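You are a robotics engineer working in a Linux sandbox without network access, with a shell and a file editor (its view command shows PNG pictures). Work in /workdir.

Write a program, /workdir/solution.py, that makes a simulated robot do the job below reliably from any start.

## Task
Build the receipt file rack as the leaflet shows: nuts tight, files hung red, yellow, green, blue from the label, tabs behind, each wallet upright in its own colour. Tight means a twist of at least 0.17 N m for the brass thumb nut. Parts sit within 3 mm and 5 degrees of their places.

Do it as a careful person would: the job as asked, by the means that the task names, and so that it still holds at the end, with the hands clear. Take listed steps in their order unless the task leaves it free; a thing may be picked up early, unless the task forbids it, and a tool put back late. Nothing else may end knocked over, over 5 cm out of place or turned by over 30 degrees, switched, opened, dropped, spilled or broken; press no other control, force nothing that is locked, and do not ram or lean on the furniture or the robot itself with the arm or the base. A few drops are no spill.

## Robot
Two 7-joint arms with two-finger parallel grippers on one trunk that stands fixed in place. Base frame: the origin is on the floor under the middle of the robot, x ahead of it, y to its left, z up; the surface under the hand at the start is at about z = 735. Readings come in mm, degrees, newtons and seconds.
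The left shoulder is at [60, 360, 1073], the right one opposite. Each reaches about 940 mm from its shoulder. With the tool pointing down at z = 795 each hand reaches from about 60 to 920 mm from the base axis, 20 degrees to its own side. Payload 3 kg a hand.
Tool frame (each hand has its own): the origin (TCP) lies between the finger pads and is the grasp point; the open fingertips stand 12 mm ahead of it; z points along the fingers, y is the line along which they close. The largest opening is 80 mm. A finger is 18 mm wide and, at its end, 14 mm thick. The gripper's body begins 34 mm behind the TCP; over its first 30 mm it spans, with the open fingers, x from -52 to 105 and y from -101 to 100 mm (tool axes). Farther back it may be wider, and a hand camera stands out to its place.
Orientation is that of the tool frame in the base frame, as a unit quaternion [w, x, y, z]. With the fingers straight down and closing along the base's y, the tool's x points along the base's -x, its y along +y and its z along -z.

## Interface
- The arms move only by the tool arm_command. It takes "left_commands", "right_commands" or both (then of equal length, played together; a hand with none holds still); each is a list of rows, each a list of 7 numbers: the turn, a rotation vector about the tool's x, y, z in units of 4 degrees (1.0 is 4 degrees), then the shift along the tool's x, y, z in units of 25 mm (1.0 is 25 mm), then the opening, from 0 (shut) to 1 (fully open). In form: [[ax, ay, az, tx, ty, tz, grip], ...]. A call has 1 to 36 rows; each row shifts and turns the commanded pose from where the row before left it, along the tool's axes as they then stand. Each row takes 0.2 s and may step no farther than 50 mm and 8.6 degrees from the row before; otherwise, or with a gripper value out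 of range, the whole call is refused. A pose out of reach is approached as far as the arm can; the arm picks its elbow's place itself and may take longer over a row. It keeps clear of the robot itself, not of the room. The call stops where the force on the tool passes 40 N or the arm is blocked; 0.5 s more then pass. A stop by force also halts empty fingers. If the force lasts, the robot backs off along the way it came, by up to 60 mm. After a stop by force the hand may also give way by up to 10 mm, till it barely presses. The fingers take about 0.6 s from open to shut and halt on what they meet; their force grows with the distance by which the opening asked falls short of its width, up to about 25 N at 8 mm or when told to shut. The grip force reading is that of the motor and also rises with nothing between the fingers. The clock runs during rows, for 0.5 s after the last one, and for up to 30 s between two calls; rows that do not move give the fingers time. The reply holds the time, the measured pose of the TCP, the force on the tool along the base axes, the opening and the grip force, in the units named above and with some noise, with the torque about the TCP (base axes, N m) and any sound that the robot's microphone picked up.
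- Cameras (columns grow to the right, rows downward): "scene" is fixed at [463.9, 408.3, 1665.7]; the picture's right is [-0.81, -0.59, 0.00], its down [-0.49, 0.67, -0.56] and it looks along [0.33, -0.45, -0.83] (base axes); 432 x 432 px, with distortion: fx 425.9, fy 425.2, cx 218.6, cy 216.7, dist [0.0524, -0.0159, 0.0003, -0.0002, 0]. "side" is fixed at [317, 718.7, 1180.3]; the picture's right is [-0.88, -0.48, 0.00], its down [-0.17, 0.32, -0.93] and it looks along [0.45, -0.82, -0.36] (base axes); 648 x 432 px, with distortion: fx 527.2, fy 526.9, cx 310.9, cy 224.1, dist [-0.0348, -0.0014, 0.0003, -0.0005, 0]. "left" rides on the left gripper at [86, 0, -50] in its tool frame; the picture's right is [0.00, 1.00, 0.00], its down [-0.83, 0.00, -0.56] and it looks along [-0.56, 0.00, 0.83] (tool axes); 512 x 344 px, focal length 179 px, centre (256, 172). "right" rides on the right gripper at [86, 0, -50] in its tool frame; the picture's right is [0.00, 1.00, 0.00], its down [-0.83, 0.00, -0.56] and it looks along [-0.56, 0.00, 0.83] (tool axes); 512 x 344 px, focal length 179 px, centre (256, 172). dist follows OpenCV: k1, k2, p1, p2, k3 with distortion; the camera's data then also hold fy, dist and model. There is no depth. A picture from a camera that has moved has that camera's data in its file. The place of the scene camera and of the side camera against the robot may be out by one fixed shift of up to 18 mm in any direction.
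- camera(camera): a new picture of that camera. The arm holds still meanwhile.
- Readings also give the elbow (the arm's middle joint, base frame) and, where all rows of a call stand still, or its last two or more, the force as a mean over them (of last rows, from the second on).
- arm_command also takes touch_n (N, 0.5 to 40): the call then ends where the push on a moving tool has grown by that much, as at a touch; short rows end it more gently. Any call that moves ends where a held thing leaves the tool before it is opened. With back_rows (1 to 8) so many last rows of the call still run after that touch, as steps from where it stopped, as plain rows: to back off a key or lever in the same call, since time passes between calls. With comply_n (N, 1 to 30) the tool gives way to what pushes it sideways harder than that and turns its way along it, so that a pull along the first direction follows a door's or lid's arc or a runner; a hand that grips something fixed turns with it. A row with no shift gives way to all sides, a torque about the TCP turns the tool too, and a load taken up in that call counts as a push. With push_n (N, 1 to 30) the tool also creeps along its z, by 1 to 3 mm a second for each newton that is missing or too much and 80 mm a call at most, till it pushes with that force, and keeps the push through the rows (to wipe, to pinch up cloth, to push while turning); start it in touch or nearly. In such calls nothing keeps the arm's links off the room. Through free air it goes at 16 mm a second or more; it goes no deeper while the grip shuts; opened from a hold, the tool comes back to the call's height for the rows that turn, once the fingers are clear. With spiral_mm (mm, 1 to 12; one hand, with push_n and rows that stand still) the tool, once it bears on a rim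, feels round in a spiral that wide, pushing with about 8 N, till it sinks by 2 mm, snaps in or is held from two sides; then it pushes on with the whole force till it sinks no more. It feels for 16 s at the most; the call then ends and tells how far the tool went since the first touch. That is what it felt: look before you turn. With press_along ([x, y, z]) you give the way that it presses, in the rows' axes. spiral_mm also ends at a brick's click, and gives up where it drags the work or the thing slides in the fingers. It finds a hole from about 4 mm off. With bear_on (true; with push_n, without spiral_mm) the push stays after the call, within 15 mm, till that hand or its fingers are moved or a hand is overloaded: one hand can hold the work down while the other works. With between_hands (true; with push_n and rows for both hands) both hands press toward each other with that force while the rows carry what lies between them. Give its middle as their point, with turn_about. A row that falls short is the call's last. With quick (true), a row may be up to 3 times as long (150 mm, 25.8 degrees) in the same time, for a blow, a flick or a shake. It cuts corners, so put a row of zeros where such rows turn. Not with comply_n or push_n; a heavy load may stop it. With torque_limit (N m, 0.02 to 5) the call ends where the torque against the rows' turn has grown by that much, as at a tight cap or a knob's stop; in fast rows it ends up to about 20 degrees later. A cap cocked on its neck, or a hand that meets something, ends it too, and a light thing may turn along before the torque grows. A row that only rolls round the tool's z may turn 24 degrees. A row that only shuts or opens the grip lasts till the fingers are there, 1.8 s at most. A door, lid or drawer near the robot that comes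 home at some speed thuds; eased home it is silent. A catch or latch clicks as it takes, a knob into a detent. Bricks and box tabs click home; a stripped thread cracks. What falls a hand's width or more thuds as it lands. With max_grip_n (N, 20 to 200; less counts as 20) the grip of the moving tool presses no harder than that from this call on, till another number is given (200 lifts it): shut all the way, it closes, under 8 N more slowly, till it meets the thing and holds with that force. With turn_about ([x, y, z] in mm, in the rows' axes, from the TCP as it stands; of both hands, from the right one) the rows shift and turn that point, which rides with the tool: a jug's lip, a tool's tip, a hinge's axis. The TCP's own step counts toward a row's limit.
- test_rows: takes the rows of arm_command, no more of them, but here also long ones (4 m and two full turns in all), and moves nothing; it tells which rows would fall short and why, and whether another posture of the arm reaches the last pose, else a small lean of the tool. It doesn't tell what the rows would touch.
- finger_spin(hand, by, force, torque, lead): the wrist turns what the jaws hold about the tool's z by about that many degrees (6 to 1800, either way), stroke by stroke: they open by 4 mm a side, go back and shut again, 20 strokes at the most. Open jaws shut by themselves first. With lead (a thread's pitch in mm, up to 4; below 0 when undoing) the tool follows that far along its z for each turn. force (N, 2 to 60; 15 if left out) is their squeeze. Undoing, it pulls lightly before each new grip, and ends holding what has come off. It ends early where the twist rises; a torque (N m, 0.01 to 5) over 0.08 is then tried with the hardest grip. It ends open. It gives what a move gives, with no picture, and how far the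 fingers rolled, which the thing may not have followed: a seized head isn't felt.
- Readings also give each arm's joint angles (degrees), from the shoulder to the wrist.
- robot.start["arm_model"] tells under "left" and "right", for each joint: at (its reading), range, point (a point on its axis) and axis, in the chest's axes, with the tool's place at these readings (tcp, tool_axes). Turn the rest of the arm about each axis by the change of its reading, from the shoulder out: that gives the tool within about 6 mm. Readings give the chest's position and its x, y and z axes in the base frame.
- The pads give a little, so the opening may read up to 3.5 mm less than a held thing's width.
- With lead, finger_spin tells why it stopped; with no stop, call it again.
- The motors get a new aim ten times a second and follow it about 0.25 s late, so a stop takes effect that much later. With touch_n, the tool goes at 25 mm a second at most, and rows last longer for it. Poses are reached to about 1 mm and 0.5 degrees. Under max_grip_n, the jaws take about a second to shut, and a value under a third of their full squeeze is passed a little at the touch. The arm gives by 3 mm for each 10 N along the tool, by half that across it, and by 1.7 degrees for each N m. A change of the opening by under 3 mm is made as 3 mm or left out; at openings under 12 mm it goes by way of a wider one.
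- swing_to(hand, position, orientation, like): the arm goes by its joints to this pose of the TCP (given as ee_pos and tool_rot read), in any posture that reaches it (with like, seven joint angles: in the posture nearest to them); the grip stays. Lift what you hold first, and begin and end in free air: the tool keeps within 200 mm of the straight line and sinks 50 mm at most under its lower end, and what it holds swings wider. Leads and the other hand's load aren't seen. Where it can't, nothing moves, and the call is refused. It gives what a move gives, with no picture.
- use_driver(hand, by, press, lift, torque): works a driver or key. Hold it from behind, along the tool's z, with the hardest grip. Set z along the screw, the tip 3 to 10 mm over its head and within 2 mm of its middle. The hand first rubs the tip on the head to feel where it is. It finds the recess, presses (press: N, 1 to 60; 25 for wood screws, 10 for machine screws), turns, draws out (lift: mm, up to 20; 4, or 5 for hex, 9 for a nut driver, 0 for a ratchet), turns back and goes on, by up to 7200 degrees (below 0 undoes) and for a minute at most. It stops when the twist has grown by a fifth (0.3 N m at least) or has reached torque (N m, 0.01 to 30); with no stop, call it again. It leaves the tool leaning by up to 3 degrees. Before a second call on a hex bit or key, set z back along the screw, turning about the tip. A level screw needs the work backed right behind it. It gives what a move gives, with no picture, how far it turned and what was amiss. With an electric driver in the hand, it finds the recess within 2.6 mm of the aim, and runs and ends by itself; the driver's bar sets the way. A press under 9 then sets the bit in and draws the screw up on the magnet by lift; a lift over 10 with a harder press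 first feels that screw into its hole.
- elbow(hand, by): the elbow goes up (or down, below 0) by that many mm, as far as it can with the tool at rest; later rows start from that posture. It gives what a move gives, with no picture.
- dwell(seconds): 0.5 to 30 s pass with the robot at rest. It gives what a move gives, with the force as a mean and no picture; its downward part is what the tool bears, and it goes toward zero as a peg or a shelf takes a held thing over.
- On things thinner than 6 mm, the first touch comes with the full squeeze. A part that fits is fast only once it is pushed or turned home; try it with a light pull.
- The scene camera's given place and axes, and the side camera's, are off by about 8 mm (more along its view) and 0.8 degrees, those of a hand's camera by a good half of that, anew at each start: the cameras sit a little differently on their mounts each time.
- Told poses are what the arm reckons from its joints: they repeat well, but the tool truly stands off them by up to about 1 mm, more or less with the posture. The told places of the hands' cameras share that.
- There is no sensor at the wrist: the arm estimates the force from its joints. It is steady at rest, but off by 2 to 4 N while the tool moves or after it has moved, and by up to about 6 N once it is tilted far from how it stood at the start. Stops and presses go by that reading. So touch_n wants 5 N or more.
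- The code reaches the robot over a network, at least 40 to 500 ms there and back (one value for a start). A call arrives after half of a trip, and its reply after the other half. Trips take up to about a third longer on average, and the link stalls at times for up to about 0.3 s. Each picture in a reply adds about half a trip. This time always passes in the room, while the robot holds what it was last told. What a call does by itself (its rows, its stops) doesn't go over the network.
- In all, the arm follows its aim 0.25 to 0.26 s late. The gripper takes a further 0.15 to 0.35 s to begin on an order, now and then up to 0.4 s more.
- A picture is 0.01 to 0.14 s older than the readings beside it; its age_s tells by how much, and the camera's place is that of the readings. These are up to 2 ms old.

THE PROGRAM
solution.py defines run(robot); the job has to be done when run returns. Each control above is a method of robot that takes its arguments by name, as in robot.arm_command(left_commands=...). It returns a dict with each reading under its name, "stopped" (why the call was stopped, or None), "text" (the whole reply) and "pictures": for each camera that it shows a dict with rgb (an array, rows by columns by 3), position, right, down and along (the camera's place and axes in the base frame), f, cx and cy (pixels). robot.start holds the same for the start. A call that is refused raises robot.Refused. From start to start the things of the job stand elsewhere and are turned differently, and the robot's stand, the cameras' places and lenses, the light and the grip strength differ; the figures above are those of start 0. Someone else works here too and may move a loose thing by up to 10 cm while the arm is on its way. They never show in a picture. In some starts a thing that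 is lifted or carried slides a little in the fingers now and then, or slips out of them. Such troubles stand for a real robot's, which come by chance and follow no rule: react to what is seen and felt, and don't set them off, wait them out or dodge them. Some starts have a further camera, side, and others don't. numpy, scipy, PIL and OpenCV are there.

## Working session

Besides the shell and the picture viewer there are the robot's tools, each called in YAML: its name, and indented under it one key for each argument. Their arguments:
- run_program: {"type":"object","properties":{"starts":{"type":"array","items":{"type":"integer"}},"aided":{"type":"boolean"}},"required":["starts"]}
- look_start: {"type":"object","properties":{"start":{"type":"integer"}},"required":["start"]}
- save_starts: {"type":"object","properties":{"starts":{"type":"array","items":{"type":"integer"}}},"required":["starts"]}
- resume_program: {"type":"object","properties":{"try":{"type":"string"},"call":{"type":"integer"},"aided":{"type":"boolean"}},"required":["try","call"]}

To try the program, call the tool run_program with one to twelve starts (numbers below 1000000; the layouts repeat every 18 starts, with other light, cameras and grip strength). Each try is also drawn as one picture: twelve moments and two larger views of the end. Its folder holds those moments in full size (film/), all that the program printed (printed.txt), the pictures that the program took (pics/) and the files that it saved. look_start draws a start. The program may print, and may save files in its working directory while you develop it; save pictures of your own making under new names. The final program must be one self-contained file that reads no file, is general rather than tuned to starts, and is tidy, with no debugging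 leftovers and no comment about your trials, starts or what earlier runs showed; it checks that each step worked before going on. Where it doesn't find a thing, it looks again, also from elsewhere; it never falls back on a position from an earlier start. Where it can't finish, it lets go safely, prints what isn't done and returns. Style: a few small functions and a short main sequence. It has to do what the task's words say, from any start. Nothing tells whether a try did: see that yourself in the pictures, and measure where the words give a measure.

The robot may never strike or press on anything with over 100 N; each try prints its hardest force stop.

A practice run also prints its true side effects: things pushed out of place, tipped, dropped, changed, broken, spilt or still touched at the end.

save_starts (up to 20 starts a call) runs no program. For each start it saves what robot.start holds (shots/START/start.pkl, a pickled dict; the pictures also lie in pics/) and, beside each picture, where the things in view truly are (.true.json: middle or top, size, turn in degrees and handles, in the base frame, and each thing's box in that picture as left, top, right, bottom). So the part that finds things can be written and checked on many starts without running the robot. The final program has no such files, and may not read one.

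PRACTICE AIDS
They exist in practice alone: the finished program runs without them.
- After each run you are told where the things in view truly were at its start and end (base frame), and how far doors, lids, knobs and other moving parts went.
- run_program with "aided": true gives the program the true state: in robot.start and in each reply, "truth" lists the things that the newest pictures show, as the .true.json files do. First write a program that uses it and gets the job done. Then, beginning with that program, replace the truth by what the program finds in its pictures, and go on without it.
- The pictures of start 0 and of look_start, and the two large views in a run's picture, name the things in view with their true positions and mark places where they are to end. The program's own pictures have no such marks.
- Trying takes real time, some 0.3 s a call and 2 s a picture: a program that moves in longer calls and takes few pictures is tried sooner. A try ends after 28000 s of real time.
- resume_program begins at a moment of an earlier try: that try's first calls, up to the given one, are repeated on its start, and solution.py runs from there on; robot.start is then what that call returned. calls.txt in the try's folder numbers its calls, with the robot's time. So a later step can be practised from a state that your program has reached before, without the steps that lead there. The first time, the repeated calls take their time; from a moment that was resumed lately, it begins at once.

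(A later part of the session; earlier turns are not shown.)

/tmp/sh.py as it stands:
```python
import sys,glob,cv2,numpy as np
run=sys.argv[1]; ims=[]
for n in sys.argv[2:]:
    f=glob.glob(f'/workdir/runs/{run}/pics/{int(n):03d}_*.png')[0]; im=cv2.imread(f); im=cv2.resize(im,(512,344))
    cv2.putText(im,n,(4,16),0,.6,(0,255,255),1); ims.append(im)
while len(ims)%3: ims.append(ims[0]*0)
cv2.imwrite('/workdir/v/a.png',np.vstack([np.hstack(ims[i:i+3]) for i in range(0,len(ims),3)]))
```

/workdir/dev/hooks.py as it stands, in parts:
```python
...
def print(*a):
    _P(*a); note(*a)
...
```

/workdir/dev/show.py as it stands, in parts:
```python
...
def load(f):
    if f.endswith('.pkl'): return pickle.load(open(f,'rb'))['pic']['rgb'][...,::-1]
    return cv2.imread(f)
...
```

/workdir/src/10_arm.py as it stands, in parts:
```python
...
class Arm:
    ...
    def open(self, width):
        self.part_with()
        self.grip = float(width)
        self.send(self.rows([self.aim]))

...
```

```bash
cd /workdir; cat src/10_arm.py src/30_job.py
```

```text
# ---------------------------------------------------------------- arms

STRETCH = 719.          # shoulder to wrist, with the elbow straight


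class Arm:
    """One arm with its gripper and hand camera."""

    def __init__(self, job, robot, name):
        self.job, self.robot, self.name, self.side = job, robot, name, 1 if name == "left" else -1
        self.shoulder = vec(*robot.start["chest position"]) + robot.start["arm_model"][name]["point"][0]
        self.mount, self.bias, self.white = np.zeros(6), np.zeros(3), np.ones(3)
        self.read(robot.start)
        self.aim, self.grip, self.holding = self.tool, min(self.width, 80.), False

    def read(self, reply):
        w, x, y, z = reply[self.name + "_tool_rot"]
        self.tool = pose(*reply[self.name + "_ee_pos"] - self.bias)
        self.tool[:3, :3] = Rotation.from_quat([x, y, z, w]).as_matrix()
        self.width = reply[self.name + "_gripper_width"]
        self.force = vec(*reply[self.name + "_wrist_force"])
        self.torque = vec(*reply[self.name + "_ft_torque"])
        self.joints, self.elbow = reply[self.name + "_joint angles"], reply[self.name + "_elbow"]

    def slack(self, T):
        """By how much the wrist stays within the arm's stretch at this tool pose."""
        wrist = at(T) - 207 * T[:3, 2] - self.shoulder
        along = wrist @ T[:3, 2]
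        return STRETCH - np.hypot(along, np.sqrt(wrist @ wrist - along ** 2) - 88)

    def rows(self, targets, step=40., turn=8.):
        """Rows that lead through the targets, in the whole tenths in which the arm takes them."""
        rows = []
        for target in targets:
            start = self.aim
            sweep = angle(start, target)
            if sweep >= 45:
                sweep = np.abs(numbers(target @ DOWN) - numbers(start @ DOWN))[3:].sum()
            count = np.ceil(max(1, distance(start, target) / step, sweep / turn))
            for share in np.arange(1, count + 1) / count:
                change = inv(self.aim) @ blend(start, target, share)
                spin, shift = turn_of(change).round(1), at(change).round(1)
                rows.append([*(spin / 4).tolist(), *(shift / 25).tolist(), self.grip / 80])
                self.aim = self.aim @ pose(*shift) @ about((0, 0, 0), spin)
        return rows

    def follows(self, *targets):
        """Asks the robot whether the arm can go along a path."""
        aim, rows = self.aim, self.rows(targets, 300, 30)
        self.aim = aim
        text = self.robot.test_rows(**{self.name + "_commands": rows[:36]})["text"]
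        note("test", len(rows), text[:300])  #dev
        return "short by" not in text

    def send(self, rows, **options):
        """Plays rows and tells whether they were stopped."""
        for first in range(0, len(rows), 36):
            reply = self.robot.arm_command(**{self.name + "_commands": rows[first:first + 36]}, **options)
            self.read(reply)
            short = "short by" in reply["text"]
            if reply["stopped"] or short:
                self.aim = self.tool
            if self.holding and (self.width < self.holding / 3 or "left the tool" in str(reply["stopped"])):
                self.part_with()
                note("LOST", self.job.part.name, six(self.job.loose), self.width, "after", self.robot.last["time_s"] - self.since, at(self.tool) - self.whence)  #dev
                raise Trouble(f"the {self.job.part.name} slipped out of the fingers")
            if short:
                raise Trouble(f"the {self.name} arm cannot reach that far")
            if reply["stopped"]:
                return True
        return False

    def glide(self, *targets, step=40., turn=8.):
        """Commands a path. A turn of the hand swings the elbow out, so that is lifted when it nears the wall."""
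        rows = self.rows(targets, step, turn)
        while rows:
            swings = np.cumsum([10 * np.linalg.norm(row[:3]) for row in rows])
            count = max(1, np.sum(swings < self.job.elbow_room(self)))
            if self.send(rows[:count]):
                raise Trouble(f"the {self.name} hand met something on its way")
            if self.job.elbow_room(self) < 40:
                self.read(self.robot.elbow(hand=self.name, by=150))
                note("elbow", self.elbow, self.joints, at(self.tool), self.robot.last["text"][-200:])  #dev
            rows = rows[count:]

    def move(self, *targets, step=40., turn=8., within=3.):
        """Goes along a path that ends in free air, and makes up for what the hand is off at the end."""
        self.glide(*targets, step=step, turn=turn)
        error = inv(self.aim) @ self.tool
        if max(np.linalg.norm(at(error)), 2.5 * np.linalg.norm(turn_of(error))) > within:
            self.aim = self.tool
            self.glide(targets[-1])

    def swing(self, target, like=(0, -20, 0, 145, 0, 55, 0)):
        """Goes to a pose by the joints, and leaves them in a given posture."""
        x, y, z, w = Rotation.from_matrix(target[:3, :3]).as_quat().tolist()
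        self.read(self.robot.swing_to(hand=self.name, position=(at(target) + self.bias).tolist(),
                                      orientation=[w, x, y, z], like=list(like)))
        self.aim = self.tool
        note("swing", self.name, at(self.tool) - at(target), angle(self.tool, target), self.joints)  #dev

    def feel(self, target, force=5., step=3.):
        """Moves slowly and tells whether the hand touched something."""
        start = self.aim
        touched = self.send(self.rows([target], step), touch_n=force)
        if touched:
            way = at(target) - at(start)
            self.aim = blend(start, target, (at(self.tool) - at(start)) @ way / (way @ way + 1e-9))
        return touched

    def meets(self, target, force=5., step=3.):
        """Like feel, but a touch has to be borne out by a second one, as the force is noisy while the arm moves."""
        return self.feel(target, force, step) and self.feel(target, force, step)

    def press(self, target, force, way=-Z, step=4., **options):
        """Moves while it pushes one way with a force."""
        along = (way @ self.aim[:3, :3]).tolist()
        self.send(self.rows(4 * [target], step), push_n=force, press_along=along, **options)
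        self.aim = moved(self.aim, way * ((at(self.tool) - at(self.aim)) @ way))

    def part_with(self):
        """Notes where the held part leaves the fingers."""
        if self.holding:
            self.job.loose, self.holding = self.tool @ self.load, False

    def open(self, width):
        self.part_with()
        self.grip = float(width)
        self.send(self.rows([self.aim]))

    def shut(self, thickness, grip):
        """Takes hold of a part of about that thickness, with the hand at grip in the part's frame."""
        self.open(0)
        if not max(thickness - 4, .3) < self.width < thickness + 2.5:
            raise Trouble(f"the grip closed to {self.width} mm on a part of {thickness:.0f} mm")
        self.holding, self.load = self.width, inv(grip)
        self.since, self.whence = self.robot.last["time_s"], at(self.tool)  #dev

    def look(self):
        self.send(self.rows([self.aim]))
        picture = self.robot.camera(camera=self.name)["pictures"][self.name]
        picture["position"] = picture["position"] - self.bias
        self.view = View(picture, self.mount, self.white, self.tool, self.width)
        return self.view


# ---------------------------------------------------------------- finding and handling parts

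class Job:
    """The two arms and what is known of the parts."""

    def __init__(self, robot):
        self.robot, self.left, self.right = robot, Arm(self, robot, "left"), Arm(self, robot, "right")
        self.base = self.kit = None                     # the base's pose now and at first
        self.stock, self.fitted = [], []                # (part, pose): in the room, and on the base
        self.part = self.origin = self.loose = None     # the part in work, where it was kept and where it is

    def use(self, arm):
        """Clears the middle for one arm."""
        park(self.left if arm is self.right else self.right)
        if abs(arm.joints[0]) > 70:
            park(arm)
        return arm

    def elbow_room(self, arm):
        """How far the elbow may swing out before the arm comes near the wall on the right."""
        return arm.elbow[1] - (-420 if self.kit is None else self.kit[1, 3] - 480)

    def others(self):
        """All parts but the one in work, with their poses."""
        return [(BASE, self.base), *self.stock, *((part, self.base @ T) for part, T in self.fitted)]


def park(arm):
    home = hand(480, arm.side * 350, 1040)
    if distance(arm.aim, home) > 60:
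        up = reachable(arm, [moved(raised(arm.aim, 1000), (-back, 0, 0)) for back in range(0, 50, 5)])
        try:
            arm.move(up, moved(home, (100, -50 * arm.side, 20)))
        except Trouble:
            if arm.tool[2, 3] < 970 and arm.tool[0, 3] > 660:
                raise
            if arm.tool[2, 3] < 970:
                arm.move(shifted_to(arm.aim, 430, arm.aim[1, 3]))       # a wound-up wrist needs free air to swing in
    if distance(arm.aim, home) > 5 or abs(arm.joints[0]) > 25:
        arm.swing(home)


def reachable(arm, choices, tool=lambda T: T):
    """The first choice that the arm reaches with ease, or else the last."""
    return next((choice for choice in choices if arm.slack(tool(choice)) > 5), choices[-1])


def locate(view, part, guess, ranges):
    """The pose of a part that stands on a level surface near a guess, or None."""
    T, full = search(view, part, guess, ranges)
    edges = part.edges(T, view)
    x, share = fit([view], lambda x, _: placed(edges, T @ pose(x[0], x[1], 0, x[2])), (3, 3, 3), (3, 2, 1.5))
    T = T @ pose(x[0], x[1], 0, x[2])
    note("locate", part.name, view.call, six(T)[:4], full, share)  #dev
    return T if min(full, share) > .4 and full + share > 1.1 else None


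def seek(arm, part, guess, ranges, stand):
    """Looks for a part from a stand and, if need be, from beside it."""
    for aside in ((0, 0, 0), (-30, 50, 30), (-30, -50, 30)):
        arm.move(moved(stand, aside))
        T = locate(arm.look(), part, guess, ranges)
        if T is not None:
            return T
    raise Trouble(f"the {part.name} is not in sight")


def grasp(job, arm, T, grip, rise=20.):
    """Comes down on the part with the hand at grip in the part's frame, and takes hold."""
    job.loose = T
    arm.move(moved(T @ grip, (0, 0, rise)), within=1.5)
    if arm.meets(T @ grip, 5, 5):
        raise Trouble(f"the fingers came down on the {job.part.name}")
    arm.shut(job.part.thickness, grip)


def holding_at(arm, T):
    """The tool pose that puts the held part at T."""
    return T @ inv(arm.load)


def sight(job, arm):
    """Measures how the held part sits in the fingers; it may have slid down and turned since it was taken."""
    def refined(T, spans, slack=1.):
        edges = part.edges(T, view)
        x, share = fit([view], lambda x, _: placed(edges, T @ pivot @ pose(*x) @ inv(pivot)),
                       (along / 4, across, slack * min(down, 10) / 3, .3, slack * pitch / 4, across), spans)
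        T = T @ pivot @ pose(*x) @ inv(pivot)
        return share + .06 * (slack < 1) - .1 * (at(inv(arm.tool @ arm.load) @ T)[2] > 4), T

    view, part, T, pivot = arm.look(), job.part, arm.tool @ arm.load, pose(*at(inv(arm.load)))
    along, across, down, pitch = part.play
    view.blocks += [(hook, T) for hook in HOOKS if part in FILES.values()]
    found, _ = search(view, part, T @ pose(z=-.45 * down), [(along, 1), FIX, (.63 * down, 1), FIX, (pitch, 1)], pivot)
    share, T = max(refined(T, (3, 2, 2), .2), refined(T, (10, 6, 3, 2)), refined(T, (4, 3, 2)),
                   refined(found, (3, 2, 2)), key=lambda fit: fit[0])
    note("sight", part.name, view.call, six(inv(arm.tool @ arm.load) @ T), share)  #dev
    if share < .5:
        raise Trouble(f"the {part.name} cannot be made out in the fingers")
    arm.load = inv(arm.tool) @ T
    view.blocks.append((part.shape, T))
    return view


def probe(arm, point, pitch=15.):
    """Lowers the shut fingertips on a point and tells by how much the surface lies higher."""
    touch = hand(*point + (0, 0, 12 * np.cos(np.radians(pitch)) + 9 * np.sin(np.radians(pitch))), 0, pitch)
    arm.grip = 0.
    arm.move(raised(touch, arm.aim[2, 3]), moved(touch, (0, 0, 14)), within=1.5)
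    if not arm.meets(moved(touch, (0, 0, -9)), 5, 2):
        raise Trouble("a part is not where it was seen")
    return arm.tool[2, 3] - touch[2, 3]


def drag(arm, top, by, force):
    """Slides a flat part along under the shut fingertips."""
    probe(arm, top, 25)
    arm.press(arm.aim, force)
    arm.press(moved(arm.aim, by), force)
    arm.glide(moved(arm.aim, (0, 0, 10)), moved(arm.aim, (0, 0, 120)))


# ---------------------------------------------------------------- keeping clear

HAND = np.array([block((-28, 28), (-103, 103), (-100, -35)), block((-55, -26), (-20, 20), (-100, -32)),
                 block((26, 107), (-22, 22), (-80, -43)), block((-55, 55), (-55, 55), (-260, -100))])


def swollen(boxes, margin):
    return boxes + margin * np.sign(boxes - boxes.mean((-3, -2), keepdims=True))


@lru_cache(None)
def hand_blocks(opening, margin):
    """Boxes round the body, the camera, the wrist and the fingers."""
    fingers = [block((-10, 10), side * (opening / 2 + vec(0, thick)), zs) for side in (1, -1)
               for thick, zs in ((14.5, (-8, 12.5)), (20, (-20, -8)), (28, (-37, -20)))]
    return swollen(np.array([*HAND, *fingers]), margin)


def obstacles(job):
    return np.array([*apply(job.kit, FURNITURE), *(box for part, T in job.others() for box in apply(T, part.boxes))])


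def collide(ones, others):
    """Whether any of some boxes overlaps any of some others."""
    ones, others = ones.reshape(-1, 8, 3), others.reshape(-1, 8, 3)
    i, j = np.nonzero(np.all((ones.min(1)[:, None] < others.max(1)) & (ones.max(1)[:, None] > others.min(1)), -1))
    if len(i) == 0:
        return False
    first, second = (corners[:, [1, 3, 4]] - corners[:, :1] for corners in (ones[i], others[j]))
    axes = np.concatenate([first, second, np.cross(first[:, :, None], second[:, None]).reshape(-1, 9, 3)], 1)
    a, b = ones[i] @ axes.swapaxes(1, 2), others[j] @ axes.swapaxes(1, 2)
    return not np.all(np.any((a.min(1) > b.max(1)) | (b.min(1) > a.max(1)), -1))


def off_wall(job, tool):
    """By how much the forearm keeps off the wall on the right."""
    return (at(tool) - 207 * tool[:3, 2])[1] - job.kit[1, 3] + 480


def fits(job, arm, tool, opening, things, margin=0):
    """Whether the arm can hold the hand at a pose without touching the things. The wrist hardly bends upward."""
    out = unit((at(tool) - arm.shoulder) * (1, 1, 0))
    turned = arm.side * (yaw_of(tool) - np.degrees(np.arctan2(out[1], out[0])))
    ahead, aside = out @ tool[:3, 2], out[0] * tool[1, 2] - out[1] * tool[0, 2]
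    return (arm.slack(tool) > 3 and -125 < turned < 112 and (ahead < .6 or abs(aside) > .45)
            and arm.side * tool[1, 3] > -180 and off_wall(job, tool) > 0
            and not collide(apply(tool, hand_blocks(opening, margin)), things))


def passable(job, arm, start, end, opening, things, margin=0, load=None):
    """Whether the hand, and what it holds, can go straight from one pose to another."""
    count = int(2 + distance(start, end) / 12 + angle(start, end) / 6)
    for share in sorted(np.linspace(0, 1, count), key=lambda share: -abs(share - .5)):
        tool = blend(start, end, share)
        if not fits(job, arm, tool, opening, things, margin) or (
                load is not None and collide(apply(tool @ load, swollen(job.part.bulk, margin)), things)):
            return False
    return True


def route(job, arm, start, end, opening, things, load=None):
    """The two corners of the lowest way up, across and down for the hand and its load, or None."""
    for height in np.arange(min(start[2, 3], end[2, 3]), 1130, 25):
        up, down = (raised(T, max(height, T[2, 3] + 22)) for T in (start, end))
        if not passable(job, arm, end, down, opening, things) or (
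                load is not None and not passable(job, arm, moved(start, (0, 0, 4)), up, opening, things)):
            return None
        if passable(job, arm, up, down, opening, things, 9, load):
            return up, down


# ---------------------------------------------------------------- the base and the stock

def calibrate(job, arm):
    """Finds the base and, from several views of it, how the hand camera sits on its mount."""
    arm.grip = 80.
    job.use(arm).move(raised(arm.aim, 1000), hand(580, arm.side * 20, 1060))
    arm.white = arm.white * arm.look().grey(vec(650, 0, MAT) + grid((70, 4), (500, 4), FIX))
    base = job.base
    if base is None:
        base = seek(arm, BASE, pose(780, 0, MAT + 22), [(150, 10), (200, 10), FIX, (30, 6), FIX], arm.aim)
    views = []
    for x, y, z, yaw, pitch in ((-120, 50, 200, 0, 0), (-80, 90, 200, -90, 0), (-130, 30, 210, 45, 0),
                                (-60, 20, 200, 0, 35), (-90, 20, 95, 0, 10)):
        arm.move(hand(*at(base) + (x, arm.side * y, z), arm.side * yaw, pitch))
        views.append(arm.look())

    def model(x, view):
        view.remount(x[:6])
        return placed(BASE_EDGES, moved(base @ pose(*x[6:10]), x[10:].reshape(-1, 3)[views.index(view)]))

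    x, share = fit(views, model, (5, 5, 5, .5, .5, .5, 20, 20, .7, 5) + 15 * (.3,), (12, 8, 5, 3, 2, 2))
    note("calibrate", x[:10], share)  #dev
    if share < .6:
        job.base = None
        raise Trouble("the pictures of the base do not agree")
    seen = base @ pose(*x[6:10])
    if job.base is None or np.linalg.norm(x[6:8]) > 4:
        job.base = moved(seen, (0, 0, -x[8]))
    if job.kit is None:
        job.kit = job.base
    arm.mount, arm.bias = x[:6], at(seen) - at(job.base)
    arm.aim = moved(arm.aim, -arm.bias)


def find_base(job, view, doubt=10.):
    """Corrects the base's pose from a view."""
    def refined(T):
        x, share = fit([view], lambda x, _: placed(BASE_EDGES, T @ pose(*x)),
                       (doubt, doubt, .05, doubt / 2), (min(8, 2 * doubt), 4, 3, 2, 2))
        note("base", view.call, six(T @ pose(*x))[:4], share)  #dev
        return T @ pose(*x), share

    view.blocks += [(part.shape, job.base @ T) for part, T in job.fitted]
    base, share = refined(job.base)
    if share < .5:
        base, share = refined(search(view, BASE, job.base, [(100, 5), (100, 5), FIX, (20, 4), FIX])[0])
    if share < .5:
        raise Trouble("the base is not in sight")
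    job.base = base


def check_base(job, arm):
    """Has a fresh look at the base, from above the rack's full height."""
    arm.grip = 80.
    job.use(arm).move(raised(arm.aim, 1000), job.base @ hand(-90, 0, 230, 0, 15))
    find_base(job, arm.look())


def draw_base(job):
    """Pulls the base up to the rests of the rails, which brings its rear within reach."""
    arm = job.use(job.left if job.base[1, 3] > 0 else job.right)
    arm.grip = 80.
    for _ in range(3):
        arm.move(raised(arm.aim, MAT + 132), job.base @ hand(-70, 0, 110, 0, 10))
        find_base(job, arm.look())
        if job.base[0, 3] < job.kit[0, 3] - 20:
            return
        inside = job.base @ hand(*POCKET + (-6, 0, 5), 0, 18)
        arm.move(moved(inside, (0, 0, 20)))
        if arm.feel(inside):
            continue
        arm.feel(shifted_to(inside, job.kit[0, 3] - 19, inside[1, 3]), 20)
        job.base = moved(job.base, (min(0, arm.tool[0, 3] - inside[0, 3] + 12.5), 0, 0))
        arm.move(moved(arm.aim, (4, 0, 0)), moved(arm.aim, (4, 0, 30)))
    raise Trouble("the base does not come forward")


def take_stock(job):
    """Notes where the posts and the rails are kept, and finds each file and each wallet by its colour."""
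    job.stock = [*((POST, job.kit @ pose(x, -182, POST_TOP - 6)) for x in (-80, -25, 30, 85)),
                 *((RAIL, job.kit @ pose(x, 0, -8, 90)) for x in (-190, -143))]
    for arm, parts, row in ((job.left, FILES, pose(0, 300, 103)), (job.right, WALLETS, pose(0, -320, 114))):
        stand = job.kit @ row @ hand(-100, 0, 130, 0, 10)
        job.use(arm).move(raised(arm.aim, 1000), stand)
        for part in parts.values():
            job.stock.append((part, seek(arm, part, job.kit @ row, [(100, 5), (200, 4), FIX, (20, 5), FIX], stand)))
```

```bash
cd /workdir; python3 /tmp/sh.py 084_start191 219 228 240 249 261 273 276 279 283; ls runs/084_start191/pics | grep png | head -60 | tr '\n' ' '; cat src/25_kit.py | sed -n 1,110p
```

```text
000_left.png 000_right.png 000_scene.png 000_side.png 006_left.png 009_left.png 013_left.png 016_left.png 021_left.png 024_left.png 028_left.png 034_right.png 038_right.png 043_right.png 049_right.png 053_right.png 057_right.png 063_left.png 070_left.png 078_left.png 083_left.png 086_left.png 090_left.png 093_left.png 101_right.png 104_right.png 108_right.png 111_right.png 115_right.png 118_right.png 123_right.png 128_right.png 144_right.png 155_right.png 173_right.png 182_right.png 196_left.png 204_left.png 219_right.png 228_right.png 240_right.png 249_right.png 261_right.png 273_right.png 276_right.png 279_right.png 283_right.png 291_right.png 294_right.png 297_right.png 302_right.png 309_right.png 312_right.png 315_right.png 323_right.png 326_right.png 329_right.png 334_right.png 341_right.png 344_right.png # ---------------------------------------------------------------- the kit

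class Part:
    """A kind of part. Its origin is the middle of its top; the fingers close along its y.

    It is known in pictures by its colour and outline, or by the given edges. Its play is how far
    it may be off in the fingers: along its x, y and z and in pitch. Its boxes also cover what
    stands out from its shape, and its bulk is one box round them.
    """

    def __init__(self, name, colour, shape, *marks, outlined=True, play=(4, 1, 12, 12), boxes=None, thickness=None):
        self.name, self.colour, self.shape, self.marks, self.play = name, colour, shape, marks, play
        self.outlined, self.boxes = outlined, boxes or [shape]
        self.bulk = block(*np.quantile(self.boxes, (0, 1), (0, 1, 2)).T)
        self.thickness, self.middle = thickness or np.ptp(shape[..., 1]), pose(*shape.mean((0, 1)))

    def edges(self, T, view):
        return np.vstack([*self.marks, *[outline(self.shape, T, view)] * self.outlined])


MAT = 744.              # height of the mat on which the kit lies

# Places on the base, from the middle of its top; its label is toward -x.
SOCKETS = FAR_LEFT, NEAR_LEFT, FAR_RIGHT, NEAR_RIGHT = [vec(i * 82, j * 106, 0) for j in (1, -1) for i in (1, -1)]
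POCKET = vec(30, 0, 0)
PLACES = {"blue": 51., "green": 17., "yellow": -17., "red": -51.}       # of the files along the rails
POST_TOP = 136.                 # of a fitted post's square part
RAIL_TOP = POST_TOP + 6
NUT_TOP = RAIL_TOP + 14         # of a tight nut
FILE_TOP = RAIL_TOP + 7         # of a hung file's walls
WALLET_TOP = FILE_TOP + 15      # of a wallet that stands in its file
LABEL = block((-101, -73), (-41, 41), (-20, 0))
BASE_EDGES = np.vstack([np.delete(rectangle((0, 0, 0), 100, 125, WARM, 12, .05), np.s_[12:24], 0),
                        *(rectangle(socket, 6.2, 6.2, (DARK - WARM) / 2, 3, .25) for socket in SOCKETS),
                        rectangle(POCKET, 25.7, 65.7, DARK, 8), rectangle((-84, 0, 0), 10.4, 40.4, PAPER)])

BASE = Part("base", "wood", box(200, 250, 22))
WEIGHT = Part("weight", "granite", box(130, 50, 30))
POST_HEAD = np.vstack([*(line((0, y, 3), (0, y, 12), -Y * y, DARK, 4) for y in (-2.8, 2.8)),
                       line((-5, -2, 0), (-5, 2, 0), -Z, BRIGHT, 8)])
POST = Part("post", "metal", box(12, 12, 152),
            *(line((-6, y, 0), (-6, y, -140), -Y * y, ANY, 12, .01) for y in (-6, 6)),
            POST_HEAD, line((-6, -4, -152), (-6, 4, -152), Z, COOL, 8),
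            outlined=False, boxes=[box(12, 12, 165) + 13 * Z])
RAIL = Part("rail", "metal", box(188, 14, 6), rectangle((0, 0, 0), 94, 7, ANY, 10, .06),
            *(circle((x, 0, 0), 3.9, DARK) for x in (-82, 82)), outlined=False, play=(7, 1, 8, 4))
NUT = Part("nut", "brass", prism(circle(0, 11, ANY, 24)[:, :2], 10.5),
           circle(0, 11, ANY, 24), circle(-10.5 * Z, 11, ANY, 24)[[7, 8, 9, 14, 15, 16]],
           circle(-14 * Z, 6.5, ANY, 16)[5:11], *(line((-1, y, 0), (-1, y, -10), -Y * y, ANY, 4) for y in (-11, 11)),
           outlined=False, play=(.4, 1, 8, .9), boxes=[box(20, 20, 14)])
HOOKS = [block((x - 13, x + 13), (y - 1, y + 1), (-12, 0)) for x in (-106, 106) for y in (-14, 14)]
TABS = {colour: box(44.5, 2, 22) + (1.31 * place, 14, 22) for colour, place in PLACES.items()}
FILES = {colour: Part(colour + " file", colour, box(184, 30, 125),
                      line((-90, -12, -20), (-90, 12, -20), -X, BRIGHT, 12), play=(4, .3, 16, 12),
                      boxes=[box(184, 30, 125), box(237, 30, 12), TABS[colour]], thickness=2) for colour in PLACES}
WALLETS = {colour: Part(colour + " wallet", colour, box(164, 11, 136), line((-82, -4, 0), (-82, 4, 0), -Z, ANY, 8),
                        line((-82, -4, -136), (-82, 4, -136), Z, ANY, 12), play=(4, 1, 20, 16))
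           for colour in ("green", "red", "blue", "yellow")}

# What stands fixed round the kit, from the middle of the base's top as it lies at first.
TABLE_FRONT = block((-262, -217), (-600, 600), (-120, -31))
LEAFLET = block((135, 330), (-330, 330), (-31, 300))
FURNITURE = [TABLE_FRONT, LEAFLET, block((-217, 500), (-600, 600), (-120, -31)),
             block((-215, 130), (-440, 470), (-31, -22)), block((-500, 500), (-700, -625), (-120, 700)),
             *(block((-212, -129), (y - 5, y + 5), (-22, -14)) for y in (-48, 48)),         # the rails' rests
             *(block((x - 13, x + 13), (-195, -169), (-22, -10)) for x in (-80, -25, 30, 85)),      # the posts' holders
             *(block((-20, 40), (y - 12, y + 12), (-22, -10)) for y in (-245, -297, -349, -401))]   # and the wallets'
```

View /workdir/v/a.png

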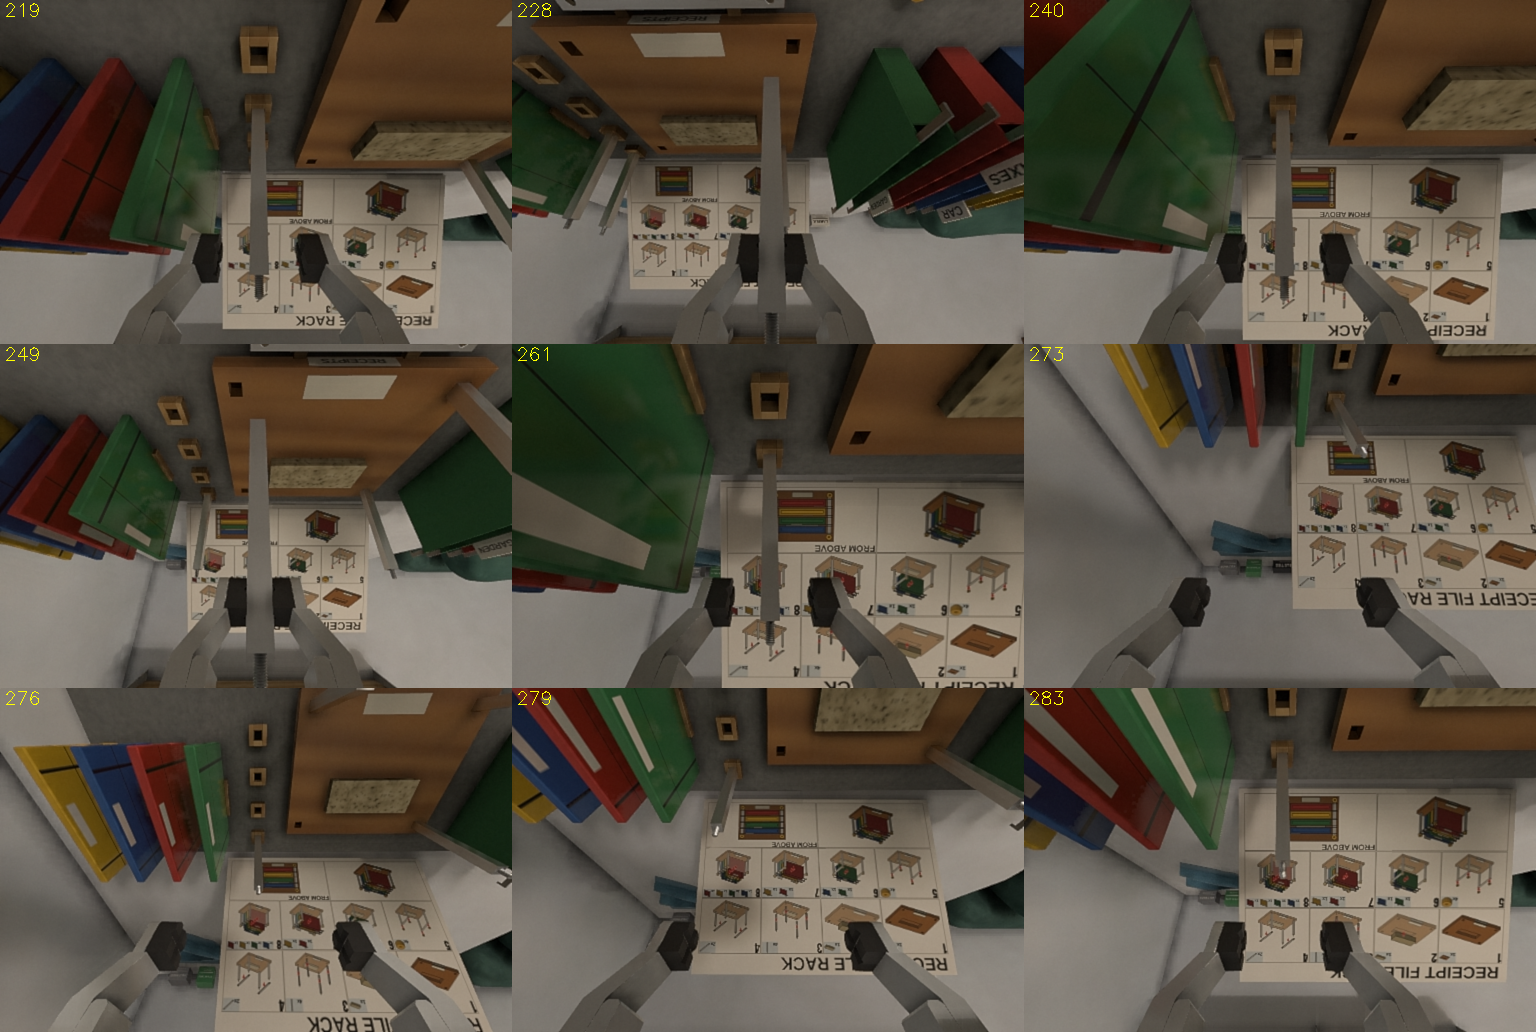

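```bash
cd /workdir; for n in 261 283 302 334 377 397; do python3 -c "
import json;d=json.load(open('runs/084_start191/pics/${n}_right.json'));print($n,d.get('position'))"; done; cat dev/dv.py | head -80; cat dev/hooks.py
```

```text
261 [748.7, -167.2, 892.6]
283 [749.9, -168.2, 964.6]
302 [748.6, -166.3, 964.2]
334 [748.3, -166.7, 964.8]
377 [750.2, -167.7, 964.2]
397 [750.5, -169.2, 964.9]
# dev helpers (appended after the src files)
import pickle, os, sys, glob
np.set_printoptions(precision=2,suppress=True,linewidth=200)
def load_view(f,mount=np.zeros(6)):
    d=pickle.load(open(f,'rb'))
    if 'view' in d:
        v=View.__new__(View); v.__dict__.update(d['view']); v.rgb=v.rgb.astype(np.float32); v.blocks=[]; return v
    T=np.eye(4); T[:3,:3]=d['R']; T[:3,3]=d['p']
    return View(d['pic'],mount,np.ones(3),T,80.)
def draw(v,E=None,s=3,box=None,gain=1.3,E2=None):
    im=cv2.resize(np.clip(v.rgb[...,::-1]*gain,0,255).astype(np.uint8),None,fx=s,fy=s,interpolation=cv2.INTER_CUBIC)
    for F,col in ((E,(0,255,255)),(E2,(255,0,255))):
        if F is None: continue
        u=v.project(F[:,:3]); ok=v.shows(F[:,:3])
        for p,o in zip(u,ok):
            if np.abs(p).max()<2000: cv2.circle(im,tuple(int(round(c*16)) for c in (p+.5)*s-.5),16,col if o else (0,0,255),-1,cv2.LINE_AA,4)
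    if box is not None:
        u=v.project(E[:,:3])
        lo=(np.clip(u.min(0)-box,0,None).astype(int)*s).astype(int); hi=((u.max(0)+box).astype(int)*s).astype(int)
        im=im[lo[1]:hi[1],lo[0]:hi[0]]
    return np.ascontiguousarray(im[::-1,::-1])
def sheet(ims,out='/workdir/v/a.png',cols=2,scale=1):
    ims=[cv2.resize(i,None,fx=scale,fy=scale,interpolation=cv2.INTER_AREA if scale<1 else cv2.INTER_CUBIC) for i in ims if i.size]
    h=max(i.shape[0] for i in ims); w=max(i.shape[1] for i in ims)
    W=np.zeros((h*((len(ims)+cols-1)//cols),w*min(cols,len(ims)),3),np.uint8)
    for i,im in enumerate(ims): W[h*(i//cols):h*(i//cols)+im.shape[0],w*(i%cols):w*(i%cols)+im.shape[1]]=im
    cv2.imwrite(out,W)
def six(T):
    a=Rotation.from_matrix(T[:3,:3]).as_euler('ZYX',degrees=True)
    return np.r_[at(T),a[0],-a[1],a[2]]
def note(*a): print(*[np.round(x,2) if isinstance(x,(float,np.floating,np.ndarray)) else x for x in a])
def V(run,n): return load_view(sorted(glob.glob(f'/workdir/runs/{run}*'))[-1]+f'/v{n}.pkl')
class _pk(pickle.Pickler):
    def persistent_id(s,o): return o.name if isinstance(o,Part) else None
class _upk(pickle.Unpickler):
    def persistent_load(s,n):
        L=[p for g in list(globals().values()) for p in (g.values() if isinstance(g,dict) else g if isinstance(g,list) else [g]) if isinstance(p,Part)]
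        return [p for p in L if p.name==n][0]
def CK(run,n): return _upk(open(sorted(glob.glob(f'/workdir/runs/{run}*'))[-1]+f'/ck_{n}.pkl','rb')).load()

# ---- dev hooks
import traceback, time as _time
RESUME=None; AT=None; FIRST=None; LAST=None; VERBOSE=False; STOPLEN=60
def experiment(job): pass
def before(job,i,step): pass
CALLS=[0]; _LOG=open('log.txt','w'); _P=print; _ELB=open('elbow.txt','w')
def note(*a):
    _P(f'[{CALLS[0]}]',*[np.round(x,2) if isinstance(x,(float,np.floating,np.ndarray)) else x for x in a],file=_LOG,flush=True)
def print(*a):
    _P(*a); note(*a)
class Counted:
    def __init__(s,r): s._r=r; s.start=r.start; s.Refused=r.Refused; s.last=r.start; s.truth={}
    def __getattr__(s,n):
        f=getattr(s._r,n)
        def g(**k):
            CALLS[0]+=1
            s.last=f(**k); return s.last
        return g
_send=Arm.send; DROP=[None,'']
def _logged(self,rows,**o):
    aim=self.aim
    if DROP[0] is not None and self.holding and not o and (DROP[1] in self.job.part.name):
        k=int(DROP[0]); DROP[0]-=len(rows)
        if k<len(rows) and k<34:
            DROP[0]=None; note('INJECT',self.job.part.name,k,len(rows))
            cut=[list(r) for r in rows[:k+3]]; cut+=[[0]*7 for _ in range(k+3-len(cut))]
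            for r in cut[k:k+2]: r[6]=min(1,(self.holding+10)/80)
            self.robot.arm_command(**{self.name+'_commands':cut}); rows=[[0]*7]+rows[k+3:]
            try: _send(self,rows[:1])
            except Trouble: self.aim=self.tool; raise
        else: DROP[0]=max(0,DROP[0])
    try: return _send(self,rows,**o)
    finally:
        r=self.robot.last
        print_=_P; print_(CALLS[0],self.name[0],six(self.tool@DOWN).round(0),'elbow',np.round(r[self.name+'_elbow']),'j',np.round(r[self.name+'_joint angles']),file=_ELB,flush=True)
        if VERBOSE or o or r['stopped']:
            note(' ',self.name[0],len(rows),' '.join(f'{k}={v}' for k,v in o.items() if k!='press_along'),'at',at(self.tool),'err',at(self.tool)-at(aim),turn_of(self.tool@inv(aim)).round(1),'f',self.force,'t',self.torque,'w',self.width,(r['stopped'] or '').replace('the force on the tool changed by as much as was asked','TOUCH').replace('stopped in ','')[:STOPLEN])
        extra=[l for l in r['text'].split('\n') if l.strip() and not l.startswith(('time_s','left_','right_','chest','left joints','right joints','stops so far','hardest press')) and l[:40] not in (r['stopped'] or '')]
        if extra: note('   TEXT',' | '.join(extra)[:400])
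Arm.send=_logged
_look=Arm.look
def _kept(self,*a,**k):
    v=_look(self,*a,**k); v.call=CALLS[0]
    d=dict(v.__dict__); d['rgb']=d['rgb'].astype(np.float16)
    pickle.dump(dict(view=d,truth=self.robot.last.get('truth')),open(f'v{CALLS[0]}.pkl','wb'))
    return v
Arm.look=_kept
def report(job):
    note('  where',' <- '.join(f'{f.name}:{f.lineno}' for f in traceback.extract_tb(sys.exc_info()[2])[::-1][:7]))
    try:
        for a in (job.left,job.right): note('REPORT',a.name,six(a.tool@DOWN).round(0),a.holding)
        r=job.robot.camera(camera='scene'); cv2.imwrite(f'scene{CALLS[0]}.png',r['pictures']['scene']['rgb'][...,::-1])
        pickle.dump(r.get('truth'),open(f'truth{CALLS[0]}.pkl','wb'))
        if job.part is not None: note('TRUTH',[(t['centre'],t['yaw'],t['tilt']) for t in r.get('truth') or [] if all(w in t['name'] for w in job.part.name.split())])
    except Exception as e: note('report failed',repr(e))
def save(job,name):
    job.right.send(job.right.rows([job.right.aim]))
    st=dict(calls=CALLS[0],job={k:v for k,v in job.__dict__.items() if k not in('robot','left','right')},
            arms={h:{k:v for k,v in getattr(job,h).__dict__.items() if k not in('robot','job','view')} for h in('left','right')})
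    _pk(open(f'ck_{name}.pkl','wb')).dump(st); note('== checkpoint',name,'call',CALLS[0],'t',job.robot.last['time_s'])
def run(robot):
    robot=Counted(robot)
    if RESUME:
        st=_upk(open('/workdir/runs/'+RESUME+'.pkl','rb')).load(); CALLS[0]=st['calls']
        job=Job.__new__(Job); job.__dict__.update(st['job']); job.robot=robot
        for h in('left','right'):
            a=Arm.__new__(Arm); a.__dict__.update(st['arms'][h]); a.robot=robot; a.job=job; a.joints=robot.start[h+'_joint angles']; setattr(job,h,a)
        if AT:
            CALLS[0]=AT
            for a in (job.left,job.right): a.read(robot.start); a.aim=a.tool; a.grip=a.width; a.holding=False
    else: job=Job(robot)
    try:
        S=steps(job)
        if FIRST!='-':
            for i in range(FIRST or 0,len(S) if LAST is None else LAST+1):
                before(job,i,S[i])
                if i>18 and not any(p is FILES[S[i][1].colour] for p,_ in job.fitted): continue
                if not attempt(job,*S[i]):
                    print('NOT DONE',S[i][0])
                    if i<15: break
                    withdraw(job); job.stock.append((job.part,job.loose))
                save(job,str(i))
            if LAST is None: withdraw(job)
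        experiment(job)
    except Exception as e:
        note(' <- '.join(f'{f.name}:{f.lineno}' for f in traceback.extract_tb(e.__traceback__)[::-1][:6])); print('FAILED',repr(e)); report(job)
    save(job,'end')
```

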